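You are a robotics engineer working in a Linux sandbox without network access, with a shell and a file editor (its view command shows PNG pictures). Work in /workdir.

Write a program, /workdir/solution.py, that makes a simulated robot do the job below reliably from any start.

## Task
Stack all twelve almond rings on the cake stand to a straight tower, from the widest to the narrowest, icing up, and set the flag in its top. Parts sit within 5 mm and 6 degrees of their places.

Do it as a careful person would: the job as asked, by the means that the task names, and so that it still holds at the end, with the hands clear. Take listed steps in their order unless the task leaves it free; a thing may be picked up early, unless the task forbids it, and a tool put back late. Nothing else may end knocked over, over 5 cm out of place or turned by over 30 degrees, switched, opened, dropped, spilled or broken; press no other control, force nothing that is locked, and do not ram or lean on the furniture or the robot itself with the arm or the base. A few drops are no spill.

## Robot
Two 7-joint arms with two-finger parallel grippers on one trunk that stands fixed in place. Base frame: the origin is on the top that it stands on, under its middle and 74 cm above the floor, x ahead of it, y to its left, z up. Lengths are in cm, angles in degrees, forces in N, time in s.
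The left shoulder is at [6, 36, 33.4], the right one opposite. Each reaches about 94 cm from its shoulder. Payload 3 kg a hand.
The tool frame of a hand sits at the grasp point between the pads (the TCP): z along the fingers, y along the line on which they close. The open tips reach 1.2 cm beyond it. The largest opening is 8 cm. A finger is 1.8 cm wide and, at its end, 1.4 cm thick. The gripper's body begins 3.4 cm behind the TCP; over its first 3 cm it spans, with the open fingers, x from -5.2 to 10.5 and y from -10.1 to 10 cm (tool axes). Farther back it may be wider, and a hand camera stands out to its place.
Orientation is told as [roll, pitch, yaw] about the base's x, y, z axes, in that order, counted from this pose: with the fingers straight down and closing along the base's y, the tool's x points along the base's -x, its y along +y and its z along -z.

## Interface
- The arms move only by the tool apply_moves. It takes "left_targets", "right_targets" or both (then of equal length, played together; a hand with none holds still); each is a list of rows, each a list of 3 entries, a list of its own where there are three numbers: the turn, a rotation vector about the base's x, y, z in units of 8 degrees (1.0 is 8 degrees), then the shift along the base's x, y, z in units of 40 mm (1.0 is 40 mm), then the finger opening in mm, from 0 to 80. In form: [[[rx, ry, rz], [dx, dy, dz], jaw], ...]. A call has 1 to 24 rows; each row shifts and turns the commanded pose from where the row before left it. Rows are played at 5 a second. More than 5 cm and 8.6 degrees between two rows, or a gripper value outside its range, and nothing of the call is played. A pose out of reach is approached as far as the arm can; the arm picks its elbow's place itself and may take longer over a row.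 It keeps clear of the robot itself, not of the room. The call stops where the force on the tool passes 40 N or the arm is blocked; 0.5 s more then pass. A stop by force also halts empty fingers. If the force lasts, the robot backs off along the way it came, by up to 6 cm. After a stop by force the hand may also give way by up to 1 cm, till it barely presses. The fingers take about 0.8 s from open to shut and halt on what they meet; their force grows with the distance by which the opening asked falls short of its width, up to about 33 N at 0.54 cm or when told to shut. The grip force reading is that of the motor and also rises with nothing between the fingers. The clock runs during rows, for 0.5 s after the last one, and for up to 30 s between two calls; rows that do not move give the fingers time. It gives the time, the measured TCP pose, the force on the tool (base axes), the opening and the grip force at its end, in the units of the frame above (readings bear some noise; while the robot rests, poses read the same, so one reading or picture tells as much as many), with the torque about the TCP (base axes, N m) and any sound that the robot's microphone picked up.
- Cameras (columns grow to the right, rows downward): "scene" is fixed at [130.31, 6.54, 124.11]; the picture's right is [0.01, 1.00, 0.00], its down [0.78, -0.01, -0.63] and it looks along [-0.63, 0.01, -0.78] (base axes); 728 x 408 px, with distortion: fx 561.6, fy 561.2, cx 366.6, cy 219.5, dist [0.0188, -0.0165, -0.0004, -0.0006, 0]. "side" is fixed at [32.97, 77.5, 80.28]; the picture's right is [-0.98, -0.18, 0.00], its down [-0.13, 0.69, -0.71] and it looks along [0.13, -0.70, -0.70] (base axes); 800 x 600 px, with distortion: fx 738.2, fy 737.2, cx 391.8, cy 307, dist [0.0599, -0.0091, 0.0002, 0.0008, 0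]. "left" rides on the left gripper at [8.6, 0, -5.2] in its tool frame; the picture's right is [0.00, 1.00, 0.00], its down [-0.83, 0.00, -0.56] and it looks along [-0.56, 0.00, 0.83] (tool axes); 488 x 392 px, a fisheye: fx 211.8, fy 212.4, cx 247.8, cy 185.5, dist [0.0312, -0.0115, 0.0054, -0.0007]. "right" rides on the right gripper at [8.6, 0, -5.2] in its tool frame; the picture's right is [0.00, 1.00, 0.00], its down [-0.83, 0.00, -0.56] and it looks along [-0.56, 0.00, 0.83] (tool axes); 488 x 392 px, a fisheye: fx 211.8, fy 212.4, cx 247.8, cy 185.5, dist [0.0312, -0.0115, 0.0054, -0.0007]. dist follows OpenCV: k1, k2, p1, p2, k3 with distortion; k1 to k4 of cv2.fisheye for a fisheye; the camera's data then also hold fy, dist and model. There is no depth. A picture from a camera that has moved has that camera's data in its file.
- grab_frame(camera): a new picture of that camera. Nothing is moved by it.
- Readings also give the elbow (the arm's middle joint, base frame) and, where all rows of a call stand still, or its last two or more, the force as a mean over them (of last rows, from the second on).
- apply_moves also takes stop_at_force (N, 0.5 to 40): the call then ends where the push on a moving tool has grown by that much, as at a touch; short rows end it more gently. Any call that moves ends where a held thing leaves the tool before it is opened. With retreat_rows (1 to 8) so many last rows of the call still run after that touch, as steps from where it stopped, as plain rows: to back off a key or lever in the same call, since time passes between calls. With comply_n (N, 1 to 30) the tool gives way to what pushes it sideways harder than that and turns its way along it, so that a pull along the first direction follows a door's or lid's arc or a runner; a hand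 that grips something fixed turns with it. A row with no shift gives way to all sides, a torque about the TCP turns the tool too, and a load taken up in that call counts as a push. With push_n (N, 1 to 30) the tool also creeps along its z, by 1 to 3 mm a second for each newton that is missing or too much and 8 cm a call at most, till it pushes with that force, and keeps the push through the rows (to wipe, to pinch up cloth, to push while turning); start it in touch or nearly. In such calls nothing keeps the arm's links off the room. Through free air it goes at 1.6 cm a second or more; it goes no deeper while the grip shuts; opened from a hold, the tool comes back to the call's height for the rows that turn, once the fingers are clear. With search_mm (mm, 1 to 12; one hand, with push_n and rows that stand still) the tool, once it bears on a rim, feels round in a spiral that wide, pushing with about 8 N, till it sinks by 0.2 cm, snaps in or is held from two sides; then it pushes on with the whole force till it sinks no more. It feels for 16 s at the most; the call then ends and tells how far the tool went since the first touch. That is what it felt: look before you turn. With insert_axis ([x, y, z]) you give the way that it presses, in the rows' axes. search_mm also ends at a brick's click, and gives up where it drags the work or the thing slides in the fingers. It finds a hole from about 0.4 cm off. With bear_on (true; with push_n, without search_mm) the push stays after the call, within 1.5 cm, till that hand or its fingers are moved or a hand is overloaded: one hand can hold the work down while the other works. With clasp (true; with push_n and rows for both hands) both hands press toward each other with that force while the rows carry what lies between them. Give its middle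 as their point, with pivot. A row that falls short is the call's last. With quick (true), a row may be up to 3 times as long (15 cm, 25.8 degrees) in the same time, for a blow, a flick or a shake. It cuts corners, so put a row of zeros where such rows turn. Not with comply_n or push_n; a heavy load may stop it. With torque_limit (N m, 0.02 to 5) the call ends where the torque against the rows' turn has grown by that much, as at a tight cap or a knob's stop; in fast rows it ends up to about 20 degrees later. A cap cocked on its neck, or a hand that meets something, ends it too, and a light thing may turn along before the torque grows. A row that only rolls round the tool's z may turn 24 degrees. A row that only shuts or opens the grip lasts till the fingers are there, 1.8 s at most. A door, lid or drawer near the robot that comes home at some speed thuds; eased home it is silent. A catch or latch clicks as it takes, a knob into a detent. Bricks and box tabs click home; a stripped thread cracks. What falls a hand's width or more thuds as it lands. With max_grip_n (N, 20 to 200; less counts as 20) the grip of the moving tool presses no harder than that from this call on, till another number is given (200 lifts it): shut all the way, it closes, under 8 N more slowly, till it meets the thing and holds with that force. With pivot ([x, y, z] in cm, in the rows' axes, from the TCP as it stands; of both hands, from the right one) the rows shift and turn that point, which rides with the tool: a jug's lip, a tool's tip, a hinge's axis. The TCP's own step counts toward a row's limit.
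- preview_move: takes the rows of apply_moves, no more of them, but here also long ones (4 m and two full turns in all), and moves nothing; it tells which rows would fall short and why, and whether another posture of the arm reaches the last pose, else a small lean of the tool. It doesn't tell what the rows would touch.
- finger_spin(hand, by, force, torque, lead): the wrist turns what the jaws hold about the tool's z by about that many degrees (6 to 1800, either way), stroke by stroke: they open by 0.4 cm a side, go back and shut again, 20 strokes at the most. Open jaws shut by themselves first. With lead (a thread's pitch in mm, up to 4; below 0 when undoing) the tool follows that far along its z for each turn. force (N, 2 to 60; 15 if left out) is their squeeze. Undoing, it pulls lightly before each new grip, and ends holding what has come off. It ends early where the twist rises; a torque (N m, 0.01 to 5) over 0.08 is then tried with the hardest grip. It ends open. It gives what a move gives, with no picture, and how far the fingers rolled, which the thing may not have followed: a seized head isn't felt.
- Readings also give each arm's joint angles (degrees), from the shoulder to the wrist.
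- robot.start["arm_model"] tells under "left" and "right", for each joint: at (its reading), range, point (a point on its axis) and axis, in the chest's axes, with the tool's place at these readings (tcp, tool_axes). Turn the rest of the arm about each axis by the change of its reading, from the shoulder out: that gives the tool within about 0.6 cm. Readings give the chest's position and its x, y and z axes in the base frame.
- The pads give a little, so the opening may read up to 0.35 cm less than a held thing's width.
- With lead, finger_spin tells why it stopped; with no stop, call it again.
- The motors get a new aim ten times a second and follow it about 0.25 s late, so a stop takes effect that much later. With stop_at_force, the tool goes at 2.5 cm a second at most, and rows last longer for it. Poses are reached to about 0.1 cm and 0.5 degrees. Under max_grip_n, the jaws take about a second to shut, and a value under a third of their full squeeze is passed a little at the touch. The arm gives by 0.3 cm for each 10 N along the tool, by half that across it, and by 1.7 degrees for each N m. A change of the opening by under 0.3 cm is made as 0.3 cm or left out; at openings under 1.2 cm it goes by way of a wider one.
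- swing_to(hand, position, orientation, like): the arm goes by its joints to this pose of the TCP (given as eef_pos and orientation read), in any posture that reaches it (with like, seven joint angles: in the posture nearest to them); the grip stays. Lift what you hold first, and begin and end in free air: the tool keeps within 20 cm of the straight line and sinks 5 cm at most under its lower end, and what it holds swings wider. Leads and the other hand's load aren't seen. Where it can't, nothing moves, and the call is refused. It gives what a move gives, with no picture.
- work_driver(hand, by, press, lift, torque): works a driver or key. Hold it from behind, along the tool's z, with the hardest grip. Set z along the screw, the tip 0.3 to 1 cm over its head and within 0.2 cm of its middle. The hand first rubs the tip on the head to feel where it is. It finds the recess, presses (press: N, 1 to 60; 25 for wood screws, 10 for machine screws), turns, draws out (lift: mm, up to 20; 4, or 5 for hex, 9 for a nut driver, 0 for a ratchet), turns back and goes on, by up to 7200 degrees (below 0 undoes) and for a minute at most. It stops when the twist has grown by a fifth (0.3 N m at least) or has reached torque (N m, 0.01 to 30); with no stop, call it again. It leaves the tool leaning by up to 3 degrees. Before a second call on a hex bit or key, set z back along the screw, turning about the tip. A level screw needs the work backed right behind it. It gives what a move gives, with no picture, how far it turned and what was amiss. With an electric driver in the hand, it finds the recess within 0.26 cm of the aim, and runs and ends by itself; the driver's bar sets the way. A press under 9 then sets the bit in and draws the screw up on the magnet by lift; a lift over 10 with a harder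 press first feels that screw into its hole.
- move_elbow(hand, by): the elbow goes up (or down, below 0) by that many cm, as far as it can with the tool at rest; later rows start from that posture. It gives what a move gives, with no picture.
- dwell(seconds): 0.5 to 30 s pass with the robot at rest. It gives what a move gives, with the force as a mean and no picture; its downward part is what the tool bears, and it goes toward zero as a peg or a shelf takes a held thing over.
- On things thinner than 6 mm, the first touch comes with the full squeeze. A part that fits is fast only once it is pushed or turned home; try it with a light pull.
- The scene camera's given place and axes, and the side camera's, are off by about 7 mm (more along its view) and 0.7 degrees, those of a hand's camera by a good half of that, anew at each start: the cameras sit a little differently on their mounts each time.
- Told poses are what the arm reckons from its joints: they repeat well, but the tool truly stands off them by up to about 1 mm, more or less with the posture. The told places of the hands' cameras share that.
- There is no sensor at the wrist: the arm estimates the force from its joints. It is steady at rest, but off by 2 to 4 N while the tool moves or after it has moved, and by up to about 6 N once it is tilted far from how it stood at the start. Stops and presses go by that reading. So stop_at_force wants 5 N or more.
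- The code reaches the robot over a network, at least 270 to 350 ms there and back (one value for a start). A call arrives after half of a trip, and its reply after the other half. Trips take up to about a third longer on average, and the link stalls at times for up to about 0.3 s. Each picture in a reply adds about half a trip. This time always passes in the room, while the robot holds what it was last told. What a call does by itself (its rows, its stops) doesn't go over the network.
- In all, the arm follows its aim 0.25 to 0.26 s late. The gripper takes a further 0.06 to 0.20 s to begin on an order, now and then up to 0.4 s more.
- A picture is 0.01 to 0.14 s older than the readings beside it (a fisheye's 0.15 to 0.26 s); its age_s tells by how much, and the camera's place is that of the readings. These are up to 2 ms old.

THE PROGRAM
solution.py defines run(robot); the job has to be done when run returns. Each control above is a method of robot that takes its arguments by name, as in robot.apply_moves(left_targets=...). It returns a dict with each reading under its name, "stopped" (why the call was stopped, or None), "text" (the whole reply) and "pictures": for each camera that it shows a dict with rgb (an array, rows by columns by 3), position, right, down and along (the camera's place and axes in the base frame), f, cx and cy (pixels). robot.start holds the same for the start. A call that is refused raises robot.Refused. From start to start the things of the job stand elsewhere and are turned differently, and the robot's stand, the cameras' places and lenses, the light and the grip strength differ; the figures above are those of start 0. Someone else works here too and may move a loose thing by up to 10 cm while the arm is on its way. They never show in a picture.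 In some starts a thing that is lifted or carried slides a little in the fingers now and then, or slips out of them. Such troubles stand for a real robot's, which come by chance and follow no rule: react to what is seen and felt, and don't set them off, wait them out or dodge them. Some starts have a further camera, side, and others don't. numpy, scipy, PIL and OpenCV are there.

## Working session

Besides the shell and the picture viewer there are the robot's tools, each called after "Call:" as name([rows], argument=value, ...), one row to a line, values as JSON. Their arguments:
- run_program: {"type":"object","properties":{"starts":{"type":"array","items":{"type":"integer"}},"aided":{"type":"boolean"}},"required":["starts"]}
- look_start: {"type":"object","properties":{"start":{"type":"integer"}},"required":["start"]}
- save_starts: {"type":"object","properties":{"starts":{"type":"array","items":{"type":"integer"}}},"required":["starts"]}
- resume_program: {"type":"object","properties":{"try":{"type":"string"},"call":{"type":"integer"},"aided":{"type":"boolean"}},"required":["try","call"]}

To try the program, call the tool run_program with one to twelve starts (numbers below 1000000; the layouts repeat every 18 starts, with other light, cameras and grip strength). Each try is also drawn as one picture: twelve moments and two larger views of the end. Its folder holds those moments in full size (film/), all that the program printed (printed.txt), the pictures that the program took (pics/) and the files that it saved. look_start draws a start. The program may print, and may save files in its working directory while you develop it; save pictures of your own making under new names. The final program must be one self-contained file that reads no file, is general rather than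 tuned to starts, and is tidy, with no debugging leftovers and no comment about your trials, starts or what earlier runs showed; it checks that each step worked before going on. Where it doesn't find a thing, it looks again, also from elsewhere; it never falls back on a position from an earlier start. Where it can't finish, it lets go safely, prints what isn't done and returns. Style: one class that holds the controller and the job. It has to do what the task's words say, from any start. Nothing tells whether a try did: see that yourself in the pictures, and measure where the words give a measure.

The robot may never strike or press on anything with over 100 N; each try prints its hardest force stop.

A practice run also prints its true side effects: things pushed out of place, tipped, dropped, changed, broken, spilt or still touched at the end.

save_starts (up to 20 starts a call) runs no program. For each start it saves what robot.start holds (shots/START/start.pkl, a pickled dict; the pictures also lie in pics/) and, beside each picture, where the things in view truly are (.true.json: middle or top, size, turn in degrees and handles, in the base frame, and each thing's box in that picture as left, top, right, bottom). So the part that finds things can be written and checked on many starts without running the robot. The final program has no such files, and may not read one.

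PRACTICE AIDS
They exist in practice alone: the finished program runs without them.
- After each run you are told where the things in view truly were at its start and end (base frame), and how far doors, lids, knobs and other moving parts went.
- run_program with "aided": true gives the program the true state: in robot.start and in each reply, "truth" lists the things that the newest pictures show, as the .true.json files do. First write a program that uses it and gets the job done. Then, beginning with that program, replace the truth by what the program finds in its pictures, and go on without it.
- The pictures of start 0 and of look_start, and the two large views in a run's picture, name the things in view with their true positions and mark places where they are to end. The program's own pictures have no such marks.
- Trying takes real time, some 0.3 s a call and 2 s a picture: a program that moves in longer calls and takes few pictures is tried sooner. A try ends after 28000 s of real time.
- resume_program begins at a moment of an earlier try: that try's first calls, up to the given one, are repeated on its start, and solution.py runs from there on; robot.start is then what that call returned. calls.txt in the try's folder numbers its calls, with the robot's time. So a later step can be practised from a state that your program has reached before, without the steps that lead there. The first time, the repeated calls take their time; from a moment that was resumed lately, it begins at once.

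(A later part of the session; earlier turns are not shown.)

```bash
cd /workdir; ls; ls runs | tail -20; ls runs/086_start1108 runs/086_start1108/pics | head -120; cat runs/086_start1108/printed.txt | tail -40
```

```text
dev
my
pics
runs
shots
solution.py
start0
083_start93
084_start85
085_start66
085_start77
085_start78
085_start79
085_start80
085_start81
086_start1100
086_start1101
086_start1102
086_start1103
086_start1104
086_start1105
086_start1106
086_start1107
086_start1108
086_start1109
086_start1110
086_start1111
runs/086_start1108:
calls.txt
film
film.png
pics
printed.txt
solution.py

runs/086_start1108/pics:
000_left.json
000_left.png
000_right.json
000_right.png
000_scene.json
000_scene.png
000_side.json
000_side.png
001_left.json
001_left.png
002_right.json
002_right.png
010_left.json
010_left.png
014_left.json
014_left.png
017_left.json
017_left.png
022_left.json
022_left.png
026_left.json
026_left.png
029_left.json
029_left.png
033_left.json
033_left.png
037_left.json
037_left.png
040_left.json
040_left.png
044_left.json
044_left.png
048_left.json
048_left.png
051_left.json
051_left.png
060_left.json
060_left.png
065_left.json
065_left.png
071_left.json
071_left.png
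075_left.json
075_left.png
078_left.json
078_left.png
087_left.json
087_left.png
092_left.json
092_left.png
098_left.json
098_left.png
101_left.json
101_left.png
105_left.json
105_left.png
113_left.json
113_left.png
118_left.json
118_left.png
123_left.json
123_left.png
127_left.json
127_left.png
131_left.json
131_left.png
139_left.json
139_left.png
143_left.json
143_left.png
149_left.json
149_left.png
152_left.json
152_left.png
156_left.json
156_left.png
160_left.json
160_left.png
165_left.json
165_left.png
170_left.json
170_left.png
174_left.json
174_left.png
177_left.json
177_left.png
181_left.json
181_left.png
186_left.json
186_left.png
191_left.json
191_left.png
195_left.json
195_left.png
198_left.json
198_left.png
202_left.json
202_left.png
207_left.json
207_left.png
212_left.json
212_left.png
215_left.json
215_left.png
219_left.json
219_left.png
222_left.json
222_left.png
225_left.json
225_left.png
230_left.json
The 12.4 cm ring is 0.05 cm and 0.3 degrees off its place.
The 12.4 cm ring is 0.09 cm and 0.5 degrees off its place.
The 11.6 cm ring is 0.12 cm and 0.3 degrees off its place.
The 11.6 cm ring is 0.06 cm and 0.6 degrees off its place.
The 10.8 cm ring is 0.10 cm and 0.4 degrees off its place.
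The 10.8 cm ring is 0.09 cm and 0.5 degrees off its place.
The 10.0 cm ring is 0.08 cm and 0.1 degrees off its place.
The 10.0 cm ring is 0.06 cm and 0.5 degrees off its place.
The 9.2 cm ring is 0.06 cm and 0.3 degrees off its place.
The 9.2 cm ring is 0.08 cm and 0.3 degrees off its place.
The 8.4 cm ring is 0.10 cm and 0.5 degrees off its place.
The 8.4 cm ring is 0.10 cm and 0.7 degrees off its place.
The 7.6 cm ring is 0.06 cm and 0.7 degrees off its place.
The 7.6 cm ring is 0.07 cm and 0.8 degrees off its place.
The 6.8 cm ring is 0.06 cm and 0.5 degrees off its place.
The 6.8 cm ring is 0.07 cm and 0.6 degrees off its place.
The 6.0 cm ring is 0.10 cm and 0.5 degrees off its place.
The 6.0 cm ring is 0.08 cm and 1.5 degrees off its place.
The 5.2 cm ring is 0.04 cm and 0.8 degrees off its place.
The flag is 24.80 cm and 0.8 degrees off its place.
Setback: the flag isn't in the fingers.
Setback: the flag isn't in the fingers.
The 5.2 cm ring is 0.07 cm and 0.7 degrees off its place.
The flag is 25.18 cm and 5.2 degrees off its place.
Setback: the flag isn't where it was.
The 5.2 cm ring is 0.08 cm and 1.3 degrees off its place.
The flag is 24.83 cm and 0.6 degrees off its place.
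Setback: the flag isn't where it was.
The 5.2 cm ring is 0.09 cm and 0.0 degrees off its place.
The flag is 26.10 cm and 2.0 degrees off its place.
Setback: the flag isn't where it was.
The 5.2 cm ring is 0.07 cm and 1.1 degrees off its place.
The flag is 25.67 cm and 3.1 degrees off its place.
Setback: the flag isn't where it was.
The 5.2 cm ring is 0.10 cm and 1.4 degrees off its place.
Setback: the flag couldn't be made out.
The 5.2 cm ring is 0.07 cm and 1.3 degrees off its place.
The flag is 24.85 cm and 0.8 degrees off its place.
Setback: the flag isn't where it was.
Not done: 0 rings aren't stacked, and the flag isn't set.
```

```bash
cd /workdir; cat dev/p1_vision.py
```

```text
"""Stacks twelve almond rings on the cake stand and sets the flag in the top.

All things are measured with a hand camera: a ring by its zigzag of icing (or by
its edges if it lies upside down), the stand by its two blue circles, the flag by
its marzipan foot and its cross. One arm does the job and looks at each part before
it grips, while it carries and after it lets go; the other arm helps only to turn
a fallen ring over.

Lengths are in cm and angles in degrees; a pose is a 4 x 4 matrix in the base frame.
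"""
from contextlib import suppress
from functools import lru_cache
from itertools import cycle, product
from types import SimpleNamespace

import cv2
import numpy as np
from scipy.ndimage import maximum_filter1d
from scipy.spatial import ConvexHull
from scipy.spatial.distance import cdist
from scipy.spatial.transform import Rotation

# Rings. The frame of a ring lies in its middle, with z toward the icing.
DIAMETERS = [round(14.0 - 0.8 * k, 1) for k in range(12)]
RING_HEIGHT = 1.3
WALL = 1.6
TRAY_FLOOR = 0.4
ICING_PITCH = 1.85
# Half a tooth of icing, from its inner tip outward: radius from the ring's edge, and height.
ICING_RADIUS = [-1.07, -0.975, -0.62, -0.235, 0.0, 0.02, 0.0]
ICING_HEIGHT = [0.655, 0.655, 0.655, 0.54, 0.23, -0.2, -0.35]
TOOTH_SAMPLES = 12
PLAIN_EDGE_INSET = 0.1
PLAIN_EDGE_HEIGHT = -0.55
FLIP = np.diag([1.0, -1.0, -1.0, 1.0])

# Cake stand. Its frame lies in the middle of its top.
STAND_RADIUS = 9.5
STAND_TOP = 3.4
STAND_CIRCLES = (7.41, 9.01)
STAND = "stand"

# Flag. Its frame lies in the middle of the marzipan, with z up the stick and x along the cloth.
MARZIPAN_RADIUS = 1.56
MARZIPAN_HALF_HEIGHT = 1.1
MARZIPAN_ROUNDING = 0.62
PEG_TIP = 1.57
PEG_SINKS = 1.0
STICK_TOP = 6.03
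STICK_WIDTH = 0.25
CLOTH_X = (0.15, 4.9)
CLOTH_Z = (2.8, 5.75)
FLAG_HEIGHT = TRAY_FLOOR + PEG_TIP
FLAG = "flag"

# Hand, in the tool frame.
TOOL_DOWN = np.diag([-1.0, 1.0, -1.0])
FINGER_TIP = 1.2
FINGER_HALF_WIDTH = 0.9
FINGER_THICKNESS = 1.4
PALM = -3.4
CAMERA = np.array([8.6, 0.0, -5.2])
CAMERA_AXIS = np.array([-0.56, 0.0, 0.83])
SIDES = ("left", "right")

# Handling.
WIDEST_HELD_OUTSIDE = 7.6
GRIP_FORCE = 12.0
GRIP_RANGE = (5.0, 18.0)
PINCH_FORCE = 1.6
PINCH_STROKE = 2.35
PAD_STIFFNESS = 60.0
TIP_ROOM = 0.2
HOVER = 1.5
OVERLOOK = 9.0
SIDE_ROOM = 2.5
LOAD_ROOM = 1.0
HEAD_ROOM = 1.3
MEETING_POINT = np.array([55.0, 0.0, 36.0])
DETOURS = (0, -3, 3, -6, 6, -9, 9, -12, 12, -15, 15)
MOST_TRIES = 8
# How far a part may be seen off its place: sideways, in height and in tilt.
RING_TOLERANCES = (0.35, 0.7, 4.0)
FLAG_TOLERANCES = (0.5, 0.7, 4.0)

# Scores from which a thing counts as seen.
RING_CLEAR = 0.85
RING_SEEN = 0.7
RING_FOLLOWED = 0.62
STAND_SEEN = 0.7
STAND_FOLLOWED = 0.5
CLOTH_SEEN = 0.3

MAP_CELL = 0.125
UP = np.array([0.0, 0.0, 1.0])


# ---------------------------------------------------------------- geometry

def turn(vector):
    """Rotation matrix of a rotation vector in degrees."""
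    return Rotation.from_rotvec(vector, degrees=True).as_matrix()


def turn_between(start, end):
    """Rotation vector in degrees that takes one rotation matrix to another."""
    return Rotation.from_matrix(end @ start.T).as_rotvec(degrees=True)


def frame(position=(0, 0, 0), rotation=np.eye(3)):
    pose = np.eye(4)
    pose[:3, :3], pose[:3, 3] = rotation, position
    return pose


def shifted(pose, shift):
    return frame(pose[:3, 3] + shift, pose[:3, :3])


def backed(pose, distance):
    """A tool pose drawn back along its fingers."""
    return pose @ frame(-UP * distance)


def tipped(pose, angles):
    """The pose tipped by each of these angles, toward all sides."""
    return [pose @ frame(rotation=turn(heading(direction) * angle))
            for angle in angles for direction in np.arange(0, 360, 600 / max(angle, 1))]


def placed(pose, points):
    return points @ pose[:3, :3].T + pose[:3, 3]


def heading(angle):
    """Level unit vectors at these angles from the x axis."""
    angle = np.radians(angle)
    return np.stack([np.cos(angle), np.sin(angle), np.zeros_like(angle)], -1)


def bearing(vector):
    return np.degrees(np.arctan2(vector[1], vector[0]))


def wrapped(angle):
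    return (angle + 180) % 360 - 180


def unit(vectors):
    return vectors / (np.linalg.norm(vectors, axis=-1, keepdims=True) + 1e-12)


def tilt_of(pose):
    return np.degrees(np.arccos(np.clip(pose[2, 2], -1, 1)))


def upside_down(pose):
    return pose[2, 2] < 0


def levelled(pose):
    """The pose with its z axis turned upright by the shortest way."""
    return frame(pose[:3, 3], turn(unit(np.cross(pose[:3, 2], UP)) * tilt_of(pose)) @ pose[:3, :3])


def level_distance(a, b):
    return np.linalg.norm(a[:2, 3] - b[:2, 3])


def alike(a, b, distance, angle):
    """Whether two poses are within a distance and an angle of each other."""
    return np.linalg.norm(a[:3, 3] - b[:3, 3]) < distance and np.linalg.norm(turn_between(a[:3, :3], b[:3, :3])) < angle


def grid(*values):
    return np.array(list(product(*values)), float)


# ---------------------------------------------------------------- pictures

def blurred(image, sigma):
    return cv2.GaussianBlur(image, (0, 0), sigma)


def make_view(picture, tool, opening):
    """A hand camera's picture with maps of its white lines on brown, blue lines on white, edges and colours."""
    red, green, blue = (picture["rgb"][..., k].astype(np.float32) for k in range(3))
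    disc = cv2.getStructuringElement(cv2.MORPH_ELLIPSE, (9, 9))
    light = blurred(red, 3) + 15
    warmth = cv2.morphologyEx(blurred((red - blue) / (red + 10), 0.7), cv2.MORPH_CLOSE, disc)
    brown = np.clip(0.5 + warmth / 0.1, 0, 1)
    white = np.clip((0.45 - warmth) / 0.15, 0, 1)
    fine_red, fine_blue = (blurred(channel, 0.8) - blurred(channel, 2) for channel in (red, blue))
    icing = 3.6 * brown * (fine_blue - np.clip(1 - blurred(warmth, 2), 0.4, 1) * fine_red) / light
    circles = 2 * white * (blurred(red, 2.5) - blurred(red, 1)) / light
    red, green, blue = (blurred(channel, 0.7) for channel in (red, green, blue))
    slope = sum(np.hypot(*np.gradient(image)) for image in (np.log(red + 15), 2 * (red - blue) / (red + 10)))
    total = red + green + blue + 20
    rosiness = red + blue - 2 * green
    pink = (rosiness > np.maximum(0.11 * total, 16)) & (blue - green > -0.05 * total) & (red > blue)
    pink &= rosiness > 0.5 * cv2.dilate(rosiness * pink, np.ones((7, 7)))
    view = SimpleNamespace(
        told_centre=np.array(picture["position"], float),
        told_axes=np.array([picture["right"], picture["down"], picture["along"]], float),
        focal=np.array([picture["f"], picture["fy"]]), middle=np.array([picture["cx"], picture["cy"]]),
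        distortion=np.array(picture["dist"], float), size=np.array(red.shape[::-1]), tool=tool, opening=opening,
        icing=icing, circles=circles, edges=0.25 * slope / (slope + 0.12), red=red,
        pink=cv2.morphologyEx(pink.astype(np.uint8), cv2.MORPH_OPEN, np.ones((3, 3))),
        blue=np.clip(((blue - red) / total + 0.02) / 0.14, 0, 1),
        yellow=np.clip((2 * green - red - blue) / total / 0.1, 0, 1))
    return mounted(view, np.zeros(6))


def mounted(view, mount):
    """Corrects a view for how the camera sits on its mount (a turn and a shift in its own axes)."""
    view.centre = view.told_centre + mount[3:] @ view.told_axes
    view.axes = turn(mount[:3]).T @ view.told_axes
    return view


def project(view, points):
    local = (points - view.centre) @ view.axes.T
    off_axis = np.hypot(local[..., 0], local[..., 1]) + 1e-9
    angle = np.minimum(np.arctan2(off_axis, local[..., 2]), 1.6)
    bent = angle * np.polyval(np.r_[view.distortion[::-1], 1], angle ** 2)
    return local[..., :2] * (bent / off_axis)[..., None] * view.focal + view.middle


def ray(view, pixel):
    plane = (np.asarray(pixel, float) - view.middle) / view.focal
    bent = angle = np.linalg.norm(plane)
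    for _ in range(6):
        angle = bent / np.polyval(np.r_[view.distortion[::-1], 1], angle ** 2)
    return np.r_[unit(plane) * np.sin(angle), np.cos(angle)] @ view.axes


def lookup(image, pixels):
    """Interpolated values of an image at a two-dimensional array of pixels."""
    return cv2.remap(image, pixels.astype(np.float32), None, cv2.INTER_LINEAR)


def in_picture(view, pixels, border=4):
    inside = ((pixels >= border) & (pixels < view.size - border)).all(-1)
    return inside & (np.linalg.norm(pixels - view.middle, axis=-1) < 0.485 * view.size[0] - border)


def in_sight(view, points, screens=()):
    """Which points show in the picture, hidden neither by the hand nor by the (diameter, pose) rings."""
    seen = in_picture(view, project(view, points))
    to_tool = np.linalg.inv(view.tool)
    eye = placed(to_tool, view.centre)
    sight = placed(to_tool, points) - eye + 1e-9
    half = view.opening / 2
    boxes = [((-6, -10.5, -15), (2.4, 10.5, PALM + 0.2))]
    for side in (-1, 1):
        boxes.append(((-1, side * (half - 0.05), -1.2), (1, side * (half + 1.55), 1.3)))
        boxes.append(((-1.2, side * (half + 0.5), PALM), (1.2, side * (half + 2.9), -0.6)))
    for box in boxes:
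        cuts = (np.array(box)[:, None] - eye) / sight
        enter, leave = cuts.min(0).max(-1), cuts.max(0).min(-1)
        seen &= (enter > leave) | (enter > 1) | (leave < 0)
    for diameter, pose in screens:
        to_ring = np.linalg.inv(pose)
        eye = placed(to_ring, view.centre)
        sight = placed(to_ring, points) - eye
        for height in (-0.45, 0.0, 0.5):
            share = (height - eye[2]) / (sight[:, 2] + 1e-9)
            radius = np.linalg.norm(eye[:2] + share[:, None] * sight[:, :2], axis=1)
            seen &= (share < 0) | (share > 1) | (abs(radius - (diameter - WALL) / 2) > WALL / 2 + 0.05)
    return seen


def plane_map(view, image, plane, half_span):
    """The image as it looks on a square of the plane's x and y; nil where that is out of the picture."""
    steps = np.arange(-round(half_span / MAP_CELL), round(half_span / MAP_CELL) + 1) * MAP_CELL
    x, y = np.meshgrid(steps, steps)
    pixels = project(view, placed(plane, np.stack([x, y, np.zeros_like(x)], -1)))
    return lookup(image, pixels) * in_picture(view, pixels), steps


# ---------------------------------------------------------------- line patterns: icing and circles

def teeth_of(diameter):
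    return round(np.pi * diameter / ICING_PITCH)


@lru_cache(None)
def icing_pattern(diameter):
    """Points along a ring's icing, with the points halfway between its lines as 'blank'."""
    teeth = teeth_of(diameter)
    knots = np.linspace(0, 0.5, len(ICING_RADIUS))

    def curve(phase):
        fold = abs(phase % 1 - 0.5)
        radius = diameter / 2 + np.interp(fold, knots, ICING_RADIUS)
        return radius[:, None] * heading(phase * 360 / teeth) + np.interp(fold, knots, ICING_HEIGHT)[:, None] * UP

    phase = (np.arange(teeth * TOOTH_SAMPLES) + 0.5) / TOOTH_SAMPLES
    points = curve(phase)
    outward = heading(phase * 360 / teeth)
    normals = unit(points - outward * (diameter - WALL) / 2 + points[:, 2:] * UP)
    gap = np.where(abs(phase % 1 - 0.5) < 0.25, np.round(phase), np.floor(phase) + 0.5)
    blank = np.linalg.norm(points[:, :2], axis=1)[:, None] * heading(gap * 360 / teeth) + points[:, 2:] * UP
    return SimpleNamespace(image="icing", points=points, tangents=unit(curve(phase + 0.01) - points),
                           normals=normals, blank=blank, group=np.floor(phase).astype(int))


@lru_cache(None)
def circle_pattern(image, radii, height):
    """Points on two circles, with the circle between them as 'blank'. They face down if their height is below nil."""
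    angles = np.tile(np.arange(0.0, 360, 3), 2)
    points = np.repeat(radii, len(angles) // 2)[:, None] * heading(angles) + height * UP
    return SimpleNamespace(image=image, points=points, tangents=heading(angles + 90), radii=radii, height=height,
                           normals=np.tile(-UP if height < 0 else UP, (len(angles), 1)),
                           blank=np.mean(radii) * heading(angles) + height * UP, group=(angles // 15).astype(int))


def stand_pattern():
    return circle_pattern("circles", STAND_CIRCLES, 0.0)


def plain_pattern(diameter):
    return circle_pattern("edges", (diameter / 2 - WALL, diameter / 2 - PLAIN_EDGE_INSET), PLAIN_EDGE_HEIGHT)


def shows_icing(view, pose):
    return (view.centre - pose[:3, 3]) @ pose[:3, 2] > 0


def facing(view, pattern, pose, screens):
    points = placed(pose, pattern.points)
    toward = (unit(view.centre - points) * (pattern.normals @ pose[:3, :3].T)).sum(1)
    return np.flatnonzero((toward > 0.25) & in_sight(view, points, screens))


def trace(view, pattern, pose, reach, screens=()):
    """Looks across the pattern's lines for their crests: the points that found one, its pixel and direction."""
    index = facing(view, pattern, pose, screens)
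    if not len(index):
        return np.zeros((0, 3)), np.zeros((0, 2)), np.zeros((0, 2))
    points = placed(pose, pattern.points[index])
    pixels = project(view, points)
    across = unit(project(view, points + 0.02 * pattern.tangents[index] @ pose[:3, :3].T) - pixels)[:, ::-1] * [1, -1]
    offsets = np.arange(-reach, reach + 0.1, 0.5)
    profile = lookup(getattr(view, pattern.image), pixels[:, None] + offsets[:, None] * across[:, None])
    crest = np.argmax(profile * (1 - 0.3 * (offsets / reach) ** 2), 1).clip(1, len(offsets) - 2)
    before, top, after = (profile[np.arange(len(index)), crest + k] for k in (-1, 0, 1))
    bend = np.maximum(2 * top - before - after, 1e-6)
    found = (top > 0.07) & (abs(after - before) < 3 * bend)
    pixels += (offsets[crest] + 0.25 * (after - before) / bend)[:, None] * across
    return pattern.points[index][found], pixels[found], across[found]


def misfit(view, points, pixels, across):
    """Distances in pixels of points from their crests, and how they change as the points move."""
    now = project(view, points)
    slopes = [((project(view, points + 1e-3 * axis) - now) * across).sum(1) * 1e3 for axis in np.eye(3)]
    return ((now - pixels) * across).sum(1), np.stack(slopes, 1)


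def motion_slopes(slopes, levers, rotation):
    """Slopes for a turn in degrees and a shift, both in the axes of the given rotation."""
    return np.hstack([np.radians(np.cross(levers, slopes)) @ rotation, slopes @ rotation])


def robust_step(errors, slopes, drift, spread, scale):
    """Least-squares step that discounts stray errors and keeps the drift within its spread."""
    step = np.zeros(len(spread))
    stiffness = (0.7 / np.asarray(spread)) ** 2
    for _ in range(4):
        weighted = slopes.T / (1 + ((errors + slopes @ step) / scale) ** 2)
        step = -np.linalg.solve(weighted @ slopes + np.diag(stiffness), weighted @ errors + stiffness * drift)
    return step


def fit_pose(view, pattern, guess, spread, screens=()):
    """Moves a pose till the pattern's lines lie on their crests in the picture."""
    pose = guess
    for reach in (4, 3, 2, 1.5, 1.5):
        local, pixels, across = trace(view, pattern, pose, reach, screens)
        if len(local) < 12:
            break
        points = placed(pose, local)
        errors, slopes = misfit(view, points, pixels, across)
        moved = np.linalg.inv(guess) @ pose
        drift = np.r_[turn_between(np.eye(3), moved[:3, :3]), moved[:3, 3]]
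        step = robust_step(errors, motion_slopes(slopes, points - pose[:3, 3], pose[:3, :3]), drift, spread, reach / 3)
        pose = pose @ frame(step[3:], turn(step[:3]))
    return pose


def match(view, pattern, pose, screens=(), least_shown=0.2):
    """The share of the pattern's lines that stands out, from -1 to 1; nil where too little of it is in sight."""
    index = facing(view, pattern, pose, screens)
    groups = np.bincount(pattern.group[index], minlength=pattern.group.max() + 1) >= 4
    if groups.sum() < max(3, least_shown * len(groups)):
        return 0.0
    pixels = project(view, placed(pose, np.stack([pattern.points[index], pattern.blank[index]])))
    line, blank = lookup(getattr(view, pattern.image), pixels)
    return float(np.clip((line - blank) / 0.04, -1, 1).mean())


def closeness(view, pattern, pose, screens=()):
    """The share of the pattern's points in sight that lie right on a crest."""
    local, pixels, across = trace(view, pattern, pose, 2, screens)
    points = placed(pose, local)
    errors = ((project(view, points) - pixels) * across).sum(1)
    close = abs(errors) < 0.5 + 0.03 * view.focal[0] / np.linalg.norm(points - view.centre, axis=1)
    return close.sum() / max(len(facing(view, pattern, pose, screens)), 1)


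def peaks(response, steps, count, border):
    """The strongest local maxima of a map that keep a distance from its border, as (size, x, y, value)."""
    within = abs(steps) <= steps[-1] - border
    size = (abs(response) * within * within[:, None]).astype(np.float32)
    rows, columns = np.nonzero((size >= cv2.dilate(size, np.ones((9, 9)))) & (size > 0))
    order = np.argsort(-size[rows, columns])[:count]
    return [(size[r, c], steps[c], steps[r], response[r, c]) for r, c in zip(rows[order], columns[order])]


def polar_cells(radius):
    steps = np.arange(-round(radius / MAP_CELL), round(radius / MAP_CELL) + 1) * MAP_CELL
    return np.hypot(steps, steps[:, None]), np.arctan2(steps[:, None], steps)


def correlate(image, kernel):
    kernel = (kernel / abs(kernel).sum()).astype(np.float32)
    return cv2.filter2D(image.astype(np.float32), -1, kernel, borderType=cv2.BORDER_CONSTANT)


def ring_guesses(icing_map, steps, plane, diameter, count):
    """Poses on a plane where the icing has this ring's number of teeth, as (strength, pose)."""
    teeth = teeth_of(diameter)
    radius, angle = polar_cells(diameter / 2)
    inward = radius - diameter / 2
    weight = np.cos(np.interp(inward, ICING_RADIUS[:5], np.arange(5) * np.pi / 6)) * (inward > -1.2) * (inward < -0.1)
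    response = (correlate(icing_map, weight * np.cos(teeth * angle))
                + 1j * correlate(icing_map, weight * np.sin(teeth * angle)))
    return [(size, plane @ frame((x, y, -ICING_HEIGHT[0]), turn(UP * np.angle(-value, deg=True) / teeth)))
            for size, x, y, value in peaks(response, steps, count, diameter / 2)]


def circle_guesses(view, pattern, pose, span, count):
    """Poses within a span of a pose, in its plane, where a pattern of two circles shows, as (strength, pose)."""
    border = max(pattern.radii) + 0.5
    radius, _ = polar_cells(border)
    lines, gap = (sum(np.exp(-((radius - r) / 0.2) ** 2) for r in radii)
                  for radii in (pattern.radii, [np.mean(pattern.radii)]))
    line_map, steps = plane_map(view, getattr(view, pattern.image), pose @ frame(UP * pattern.height), span + border)
    response = np.maximum(correlate(line_map, (lines - 2 * gap) / np.maximum(radius, 0.5)), 0)
    return [(size, pose @ frame((x, y, 0))) for size, x, y, _ in peaks(response, steps, count, border)]


def fit_ring(view, diameter, guess, screens=(), least_shown=0.2):
    """How well a ring matches near a guess, by its icing or by the edges of its plain side, and its pose."""
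    pattern = icing_pattern(diameter) if shows_icing(view, guess) else plain_pattern(diameter)
    pose = fit_pose(view, pattern, guess, (15, 15, 20, 2, 2, 1), screens)
    score = match(view, pattern, pose, screens, least_shown)
    return (score + closeness(view, pattern, pose, screens)) / 2 if score > 0 else 0.0, pose


def refit_ring(view, diameter, guess, screens=(), least_shown=0.2):
    """Like fit_ring, but starts again from nudged poses while the match is poor."""
    best = fit_ring(view, diameter, guess, screens, least_shown)
    for nudge in np.random.default_rng(0).normal(size=(24, 6)):
        if best[0] > RING_CLEAR:
            break
        nudged = best[1] @ frame(0.12 * nudge[:3], turn(1.5 * nudge[3:]))
        best = max(best, fit_ring(view, diameter, nudged, screens, least_shown), key=lambda fit: fit[0])
    return best


def best_ring_fit(view, diameter, guesses, screens=(), least_shown=0.2):
    """The best score and pose that a ring has near any of these guesses."""
    fits = sorted((fit_ring(view, diameter, pose, screens, least_shown) for pose in guesses), key=lambda fit: -fit[0])
    fits = [refit_ring(view, diameter, pose, screens, least_shown) for _, pose in fits[:3]]
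    return max(fits, key=lambda fit: fit[0], default=(0.0, frame()))


def follow_ring(view, diameter, expected, others, screens=()):
    """The score and pose of a ring near where it is expected or, if it isn't clearly there, near the other poses."""
    fit = refit_ring(view, diameter, expected, screens)
    if fit[0] > RING_CLEAR:
        return fit
    return max(fit, best_ring_fit(view, diameter, others, screens), key=lambda fit: fit[0])


def find_ring(view, diameter, around, span, screens=(), least_shown=0.2):
    """Searches for a ring within a span of each of the given poses, in their planes."""
    guesses = []
    for pose in around:
        if shows_icing(view, pose):
            plane = pose @ frame(UP * ICING_HEIGHT[0])
            guesses += ring_guesses(*plane_map(view, view.icing, plane, diameter / 2 + span), plane, diameter, 2)
        else:
            guesses += circle_guesses(view, plain_pattern(diameter), pose, span, 2)
    guesses.sort(key=lambda guess: -guess[0])
    return best_ring_fit(view, diameter, [pose for _, pose in guesses[:30]], screens, least_shown)


def resting_poses(diameter, near, floor):
    """Poses in which a ring can rest on a floor near a point, level or leaning on something."""
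    return [shifted(pose, (x, y, floor + RING_HEIGHT / 2 + diameter / 2 * np.sin(np.radians(tilt_of(pose)))))
            for x, y in grid((-7, 0, 7), (-7, 0, 7)) for pose in tipped(frame((*near[:2], 0)), (0, 12, 24, 36, 48))]


def fit_stand(view, guess, screens=(), height_spread=0.005):
    pose = fit_pose(view, stand_pattern(), guess, (0.001, 0.001, 0.001, 2, 2, height_spread), screens)
    return match(view, stand_pattern(), pose, screens), pose


def find_stand(view, middle, span, screens=()):
    """Searches for the stand at three heights, since a camera that isn't yet checked sees it too high or low."""
    fits = [fit_stand(view, guess, screens, height_spread=1) for height in (0, -0.8, 0.8)
            for _, guess in circle_guesses(view, stand_pattern(), frame((*middle[:2], STAND_TOP + height)), span, 3)]
    return max(fits, key=lambda fit: fit[0], default=(0.0, None))


def fit_mount(stand, sightings):
    """The camera's mount and the stand's pose that make (view, traced circles) sightings agree, and the error left."""
    mount, spread = np.zeros(6), np.array([1, 1, 1, 0.7, 0.7, 0.7, 3, 3, 0.001, 2, 2, 1])
    for scale in (6, 3, 1, 0.6, 0.5, 0.5):
        errors, slopes = [], []
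        for view, (local, pixels, across) in sightings:
            points = placed(stand, local)
            error, slope = misfit(mounted(view, mount), points, pixels, across)
            errors.append(error)
            slopes.append(np.hstack([-motion_slopes(slope, points - view.centre, view.told_axes.T),
                                     motion_slopes(slope, points - stand[:3, 3], stand[:3, :3])]))
        errors = np.concatenate(errors)
        step = robust_step(errors, np.vstack(slopes), np.r_[mount, np.zeros(6)], spread, scale)
        mount, stand = mount + step[:6], stand @ frame(step[9:], turn(step[6:9]))
    return mount, stand, float(np.median(abs(errors)))


# ---------------------------------------------------------------- the flag

OUTLINE_DIRECTIONS = heading(np.arange(0.0, 360, 15))[:, :2]
UPRIGHT = turn(np.arange(0.0, 360, 5)[:, None] * UP)


@lru_cache(None)
def marzipan_surface():
    arc = heading(np.arange(-90.0, 91, 15) + 1e-6)
    radius = MARZIPAN_RADIUS - MARZIPAN_ROUNDING * (1 - arc[:, 0])
    height = np.sign(arc[:, 1]) * (MARZIPAN_HALF_HEIGHT - MARZIPAN_ROUNDING) + MARZIPAN_ROUNDING * arc[:, 1]
    return (radius[:, None, None] * heading(np.arange(0.0, 360, 10)) + height[:, None, None] * UP).reshape(-1, 3)


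def pink_blobs(view):
    """Roundish pink patches that lie wholly in the picture, as (rough middle in space, outline).

    An outline tells how far the patch reaches in each direction. It is NaN where the cloth may hide the edge.
    """
    count, labels = cv2.connectedComponents(cv2.dilate(view.pink, np.ones((11, 11))))
    near_cloth = cv2.dilate(np.maximum(view.blue, view.yellow), np.ones((7, 7))) > 0.8
    blobs = []
    for patch in range(1, count):
        pixels = np.argwhere(labels * view.pink == patch)[:, ::-1]
        if len(pixels) < 60 or not in_picture(view, pixels, 2).all():
            continue
        reach = pixels @ OUTLINE_DIRECTIONS.T
        outline = reach.max(0) + 0.3
        widths = outline[:12] + outline[12:]
        middle = OUTLINE_DIRECTIONS.T @ outline / 12
        rims = [ray(view, middle + direction * widths[k % 12] / 2) for k, direction in enumerate(OUTLINE_DIRECTIONS)]
        sine = np.percentile(np.linalg.norm(np.cross(rims, ray(view, middle)), axis=1), 75)
        columns, rows = pixels[reach.argmax(0)].T
        outline[near_cloth[rows, columns]] = np.nan
        roundish = widths.min() > 0.45 * widths.max() and len(pixels) > 0.5 * widths.mean() ** 2
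        if roundish and np.isnan(outline).sum() < 16:
            blobs.append((view.centre + ray(view, middle) * MARZIPAN_RADIUS / sine, outline))
    return blobs


def fit_marzipan(outlines, guess, spread):
    """Shifts the flag's pose till the marzipan has these (view, outline); also gives the error in pixels."""
    def errors_at(pose):
        points = placed(pose, marzipan_surface())
        errors = np.concatenate([(project(view, points) @ OUTLINE_DIRECTIONS.T).max(0) - outline
                                 for view, outline in outlines])
        return errors[np.isfinite(errors)]

    pose = guess
    for scale in (8, 3, 1, 0.7, 0.7):
        errors = errors_at(pose)
        slopes = np.stack([(errors_at(shifted(pose, 0.01 * axis)) - errors) / 0.01 for axis in np.eye(3)], 1)
        pose = shifted(pose, robust_step(errors, slopes, pose[:3, 3] - guess[:3, 3], spread, scale))
    return pose, float(np.median(abs(errors_at(pose))))


@lru_cache(None)
def cloth_points(count):
    """About this many points on the blue fields of the cloth, on its yellow cross and just outside it."""
    shares = np.random.default_rng(0).uniform((-0.12, -0.2), (1.12, 1.2), (count, 2))
    points = np.insert((CLOTH_X[0], CLOTH_Z[0]) + shares * np.ptp((CLOTH_X, CLOTH_Z), axis=1), 1, 0, axis=1)
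    inside = (abs(shares - 0.5) < 0.5).all(1)
    cross = inside & (abs(shares - (6 / 16, 5 / 10)) < (1 / 16, 1 / 10)).any(1)
    return points[inside & ~cross], points[cross], points[~inside]


def cloth_scores(views, position, rotations, count):
    """How like the flag's cloth the pictures look for each of these rotations, from about 0 to 1."""
    scores = np.zeros(len(rotations))
    for view in views:
        fields, cross, outside = (project(view, position + points @ rotations.transpose(0, 2, 1))
                                  for points in cloth_points(count))
        scores += (lookup(view.blue, fields).mean(1) + 0.5 * lookup(view.yellow - view.blue, cross).mean(1)
                   - 0.7 * lookup(view.blue, outside).mean(1))
    return scores / (1.5 * len(views))


def fit_cloth(views, position, rotations):
    """The flag's pose about its marzipan, searched for near these rotations, and its score."""
    scores = cloth_scores(views, position, rotations, 60)
    for step, kept, count in ((5, 40, 100), (2.5, 20, 200), (1.2, 8, 600), (0.6, 4, 1500), (0.6, 2, 1500)):
        nudges = turn(grid(*[(-step, 0, step)] * 3))
        rotations = (nudges[:, None] @ rotations[np.argsort(-scores)[:kept]]).reshape(-1, 3, 3)
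        scores = cloth_scores(views, position, rotations, count)
    return frame(position, rotations[np.argmax(scores)]), float(scores.max())


def fit_flag(outlines, middle):
    """The flag's pose from (view, outline) of its marzipan, the cloth's score, and the outlines' error."""
    views = [view for view, _ in outlines]
    pose, _ = fit_marzipan(outlines, frame(middle), (9, 9, 9))
    pose, _ = fit_cloth(views, pose[:3, 3], np.vstack([UPRIGHT, Rotation.random(12000, random_state=0).as_matrix()]))
    pose, error = fit_marzipan(outlines, pose, (9, 9, 9))
    return *fit_cloth(views, pose[:3, 3], pose[None, :3, :3]), error
```

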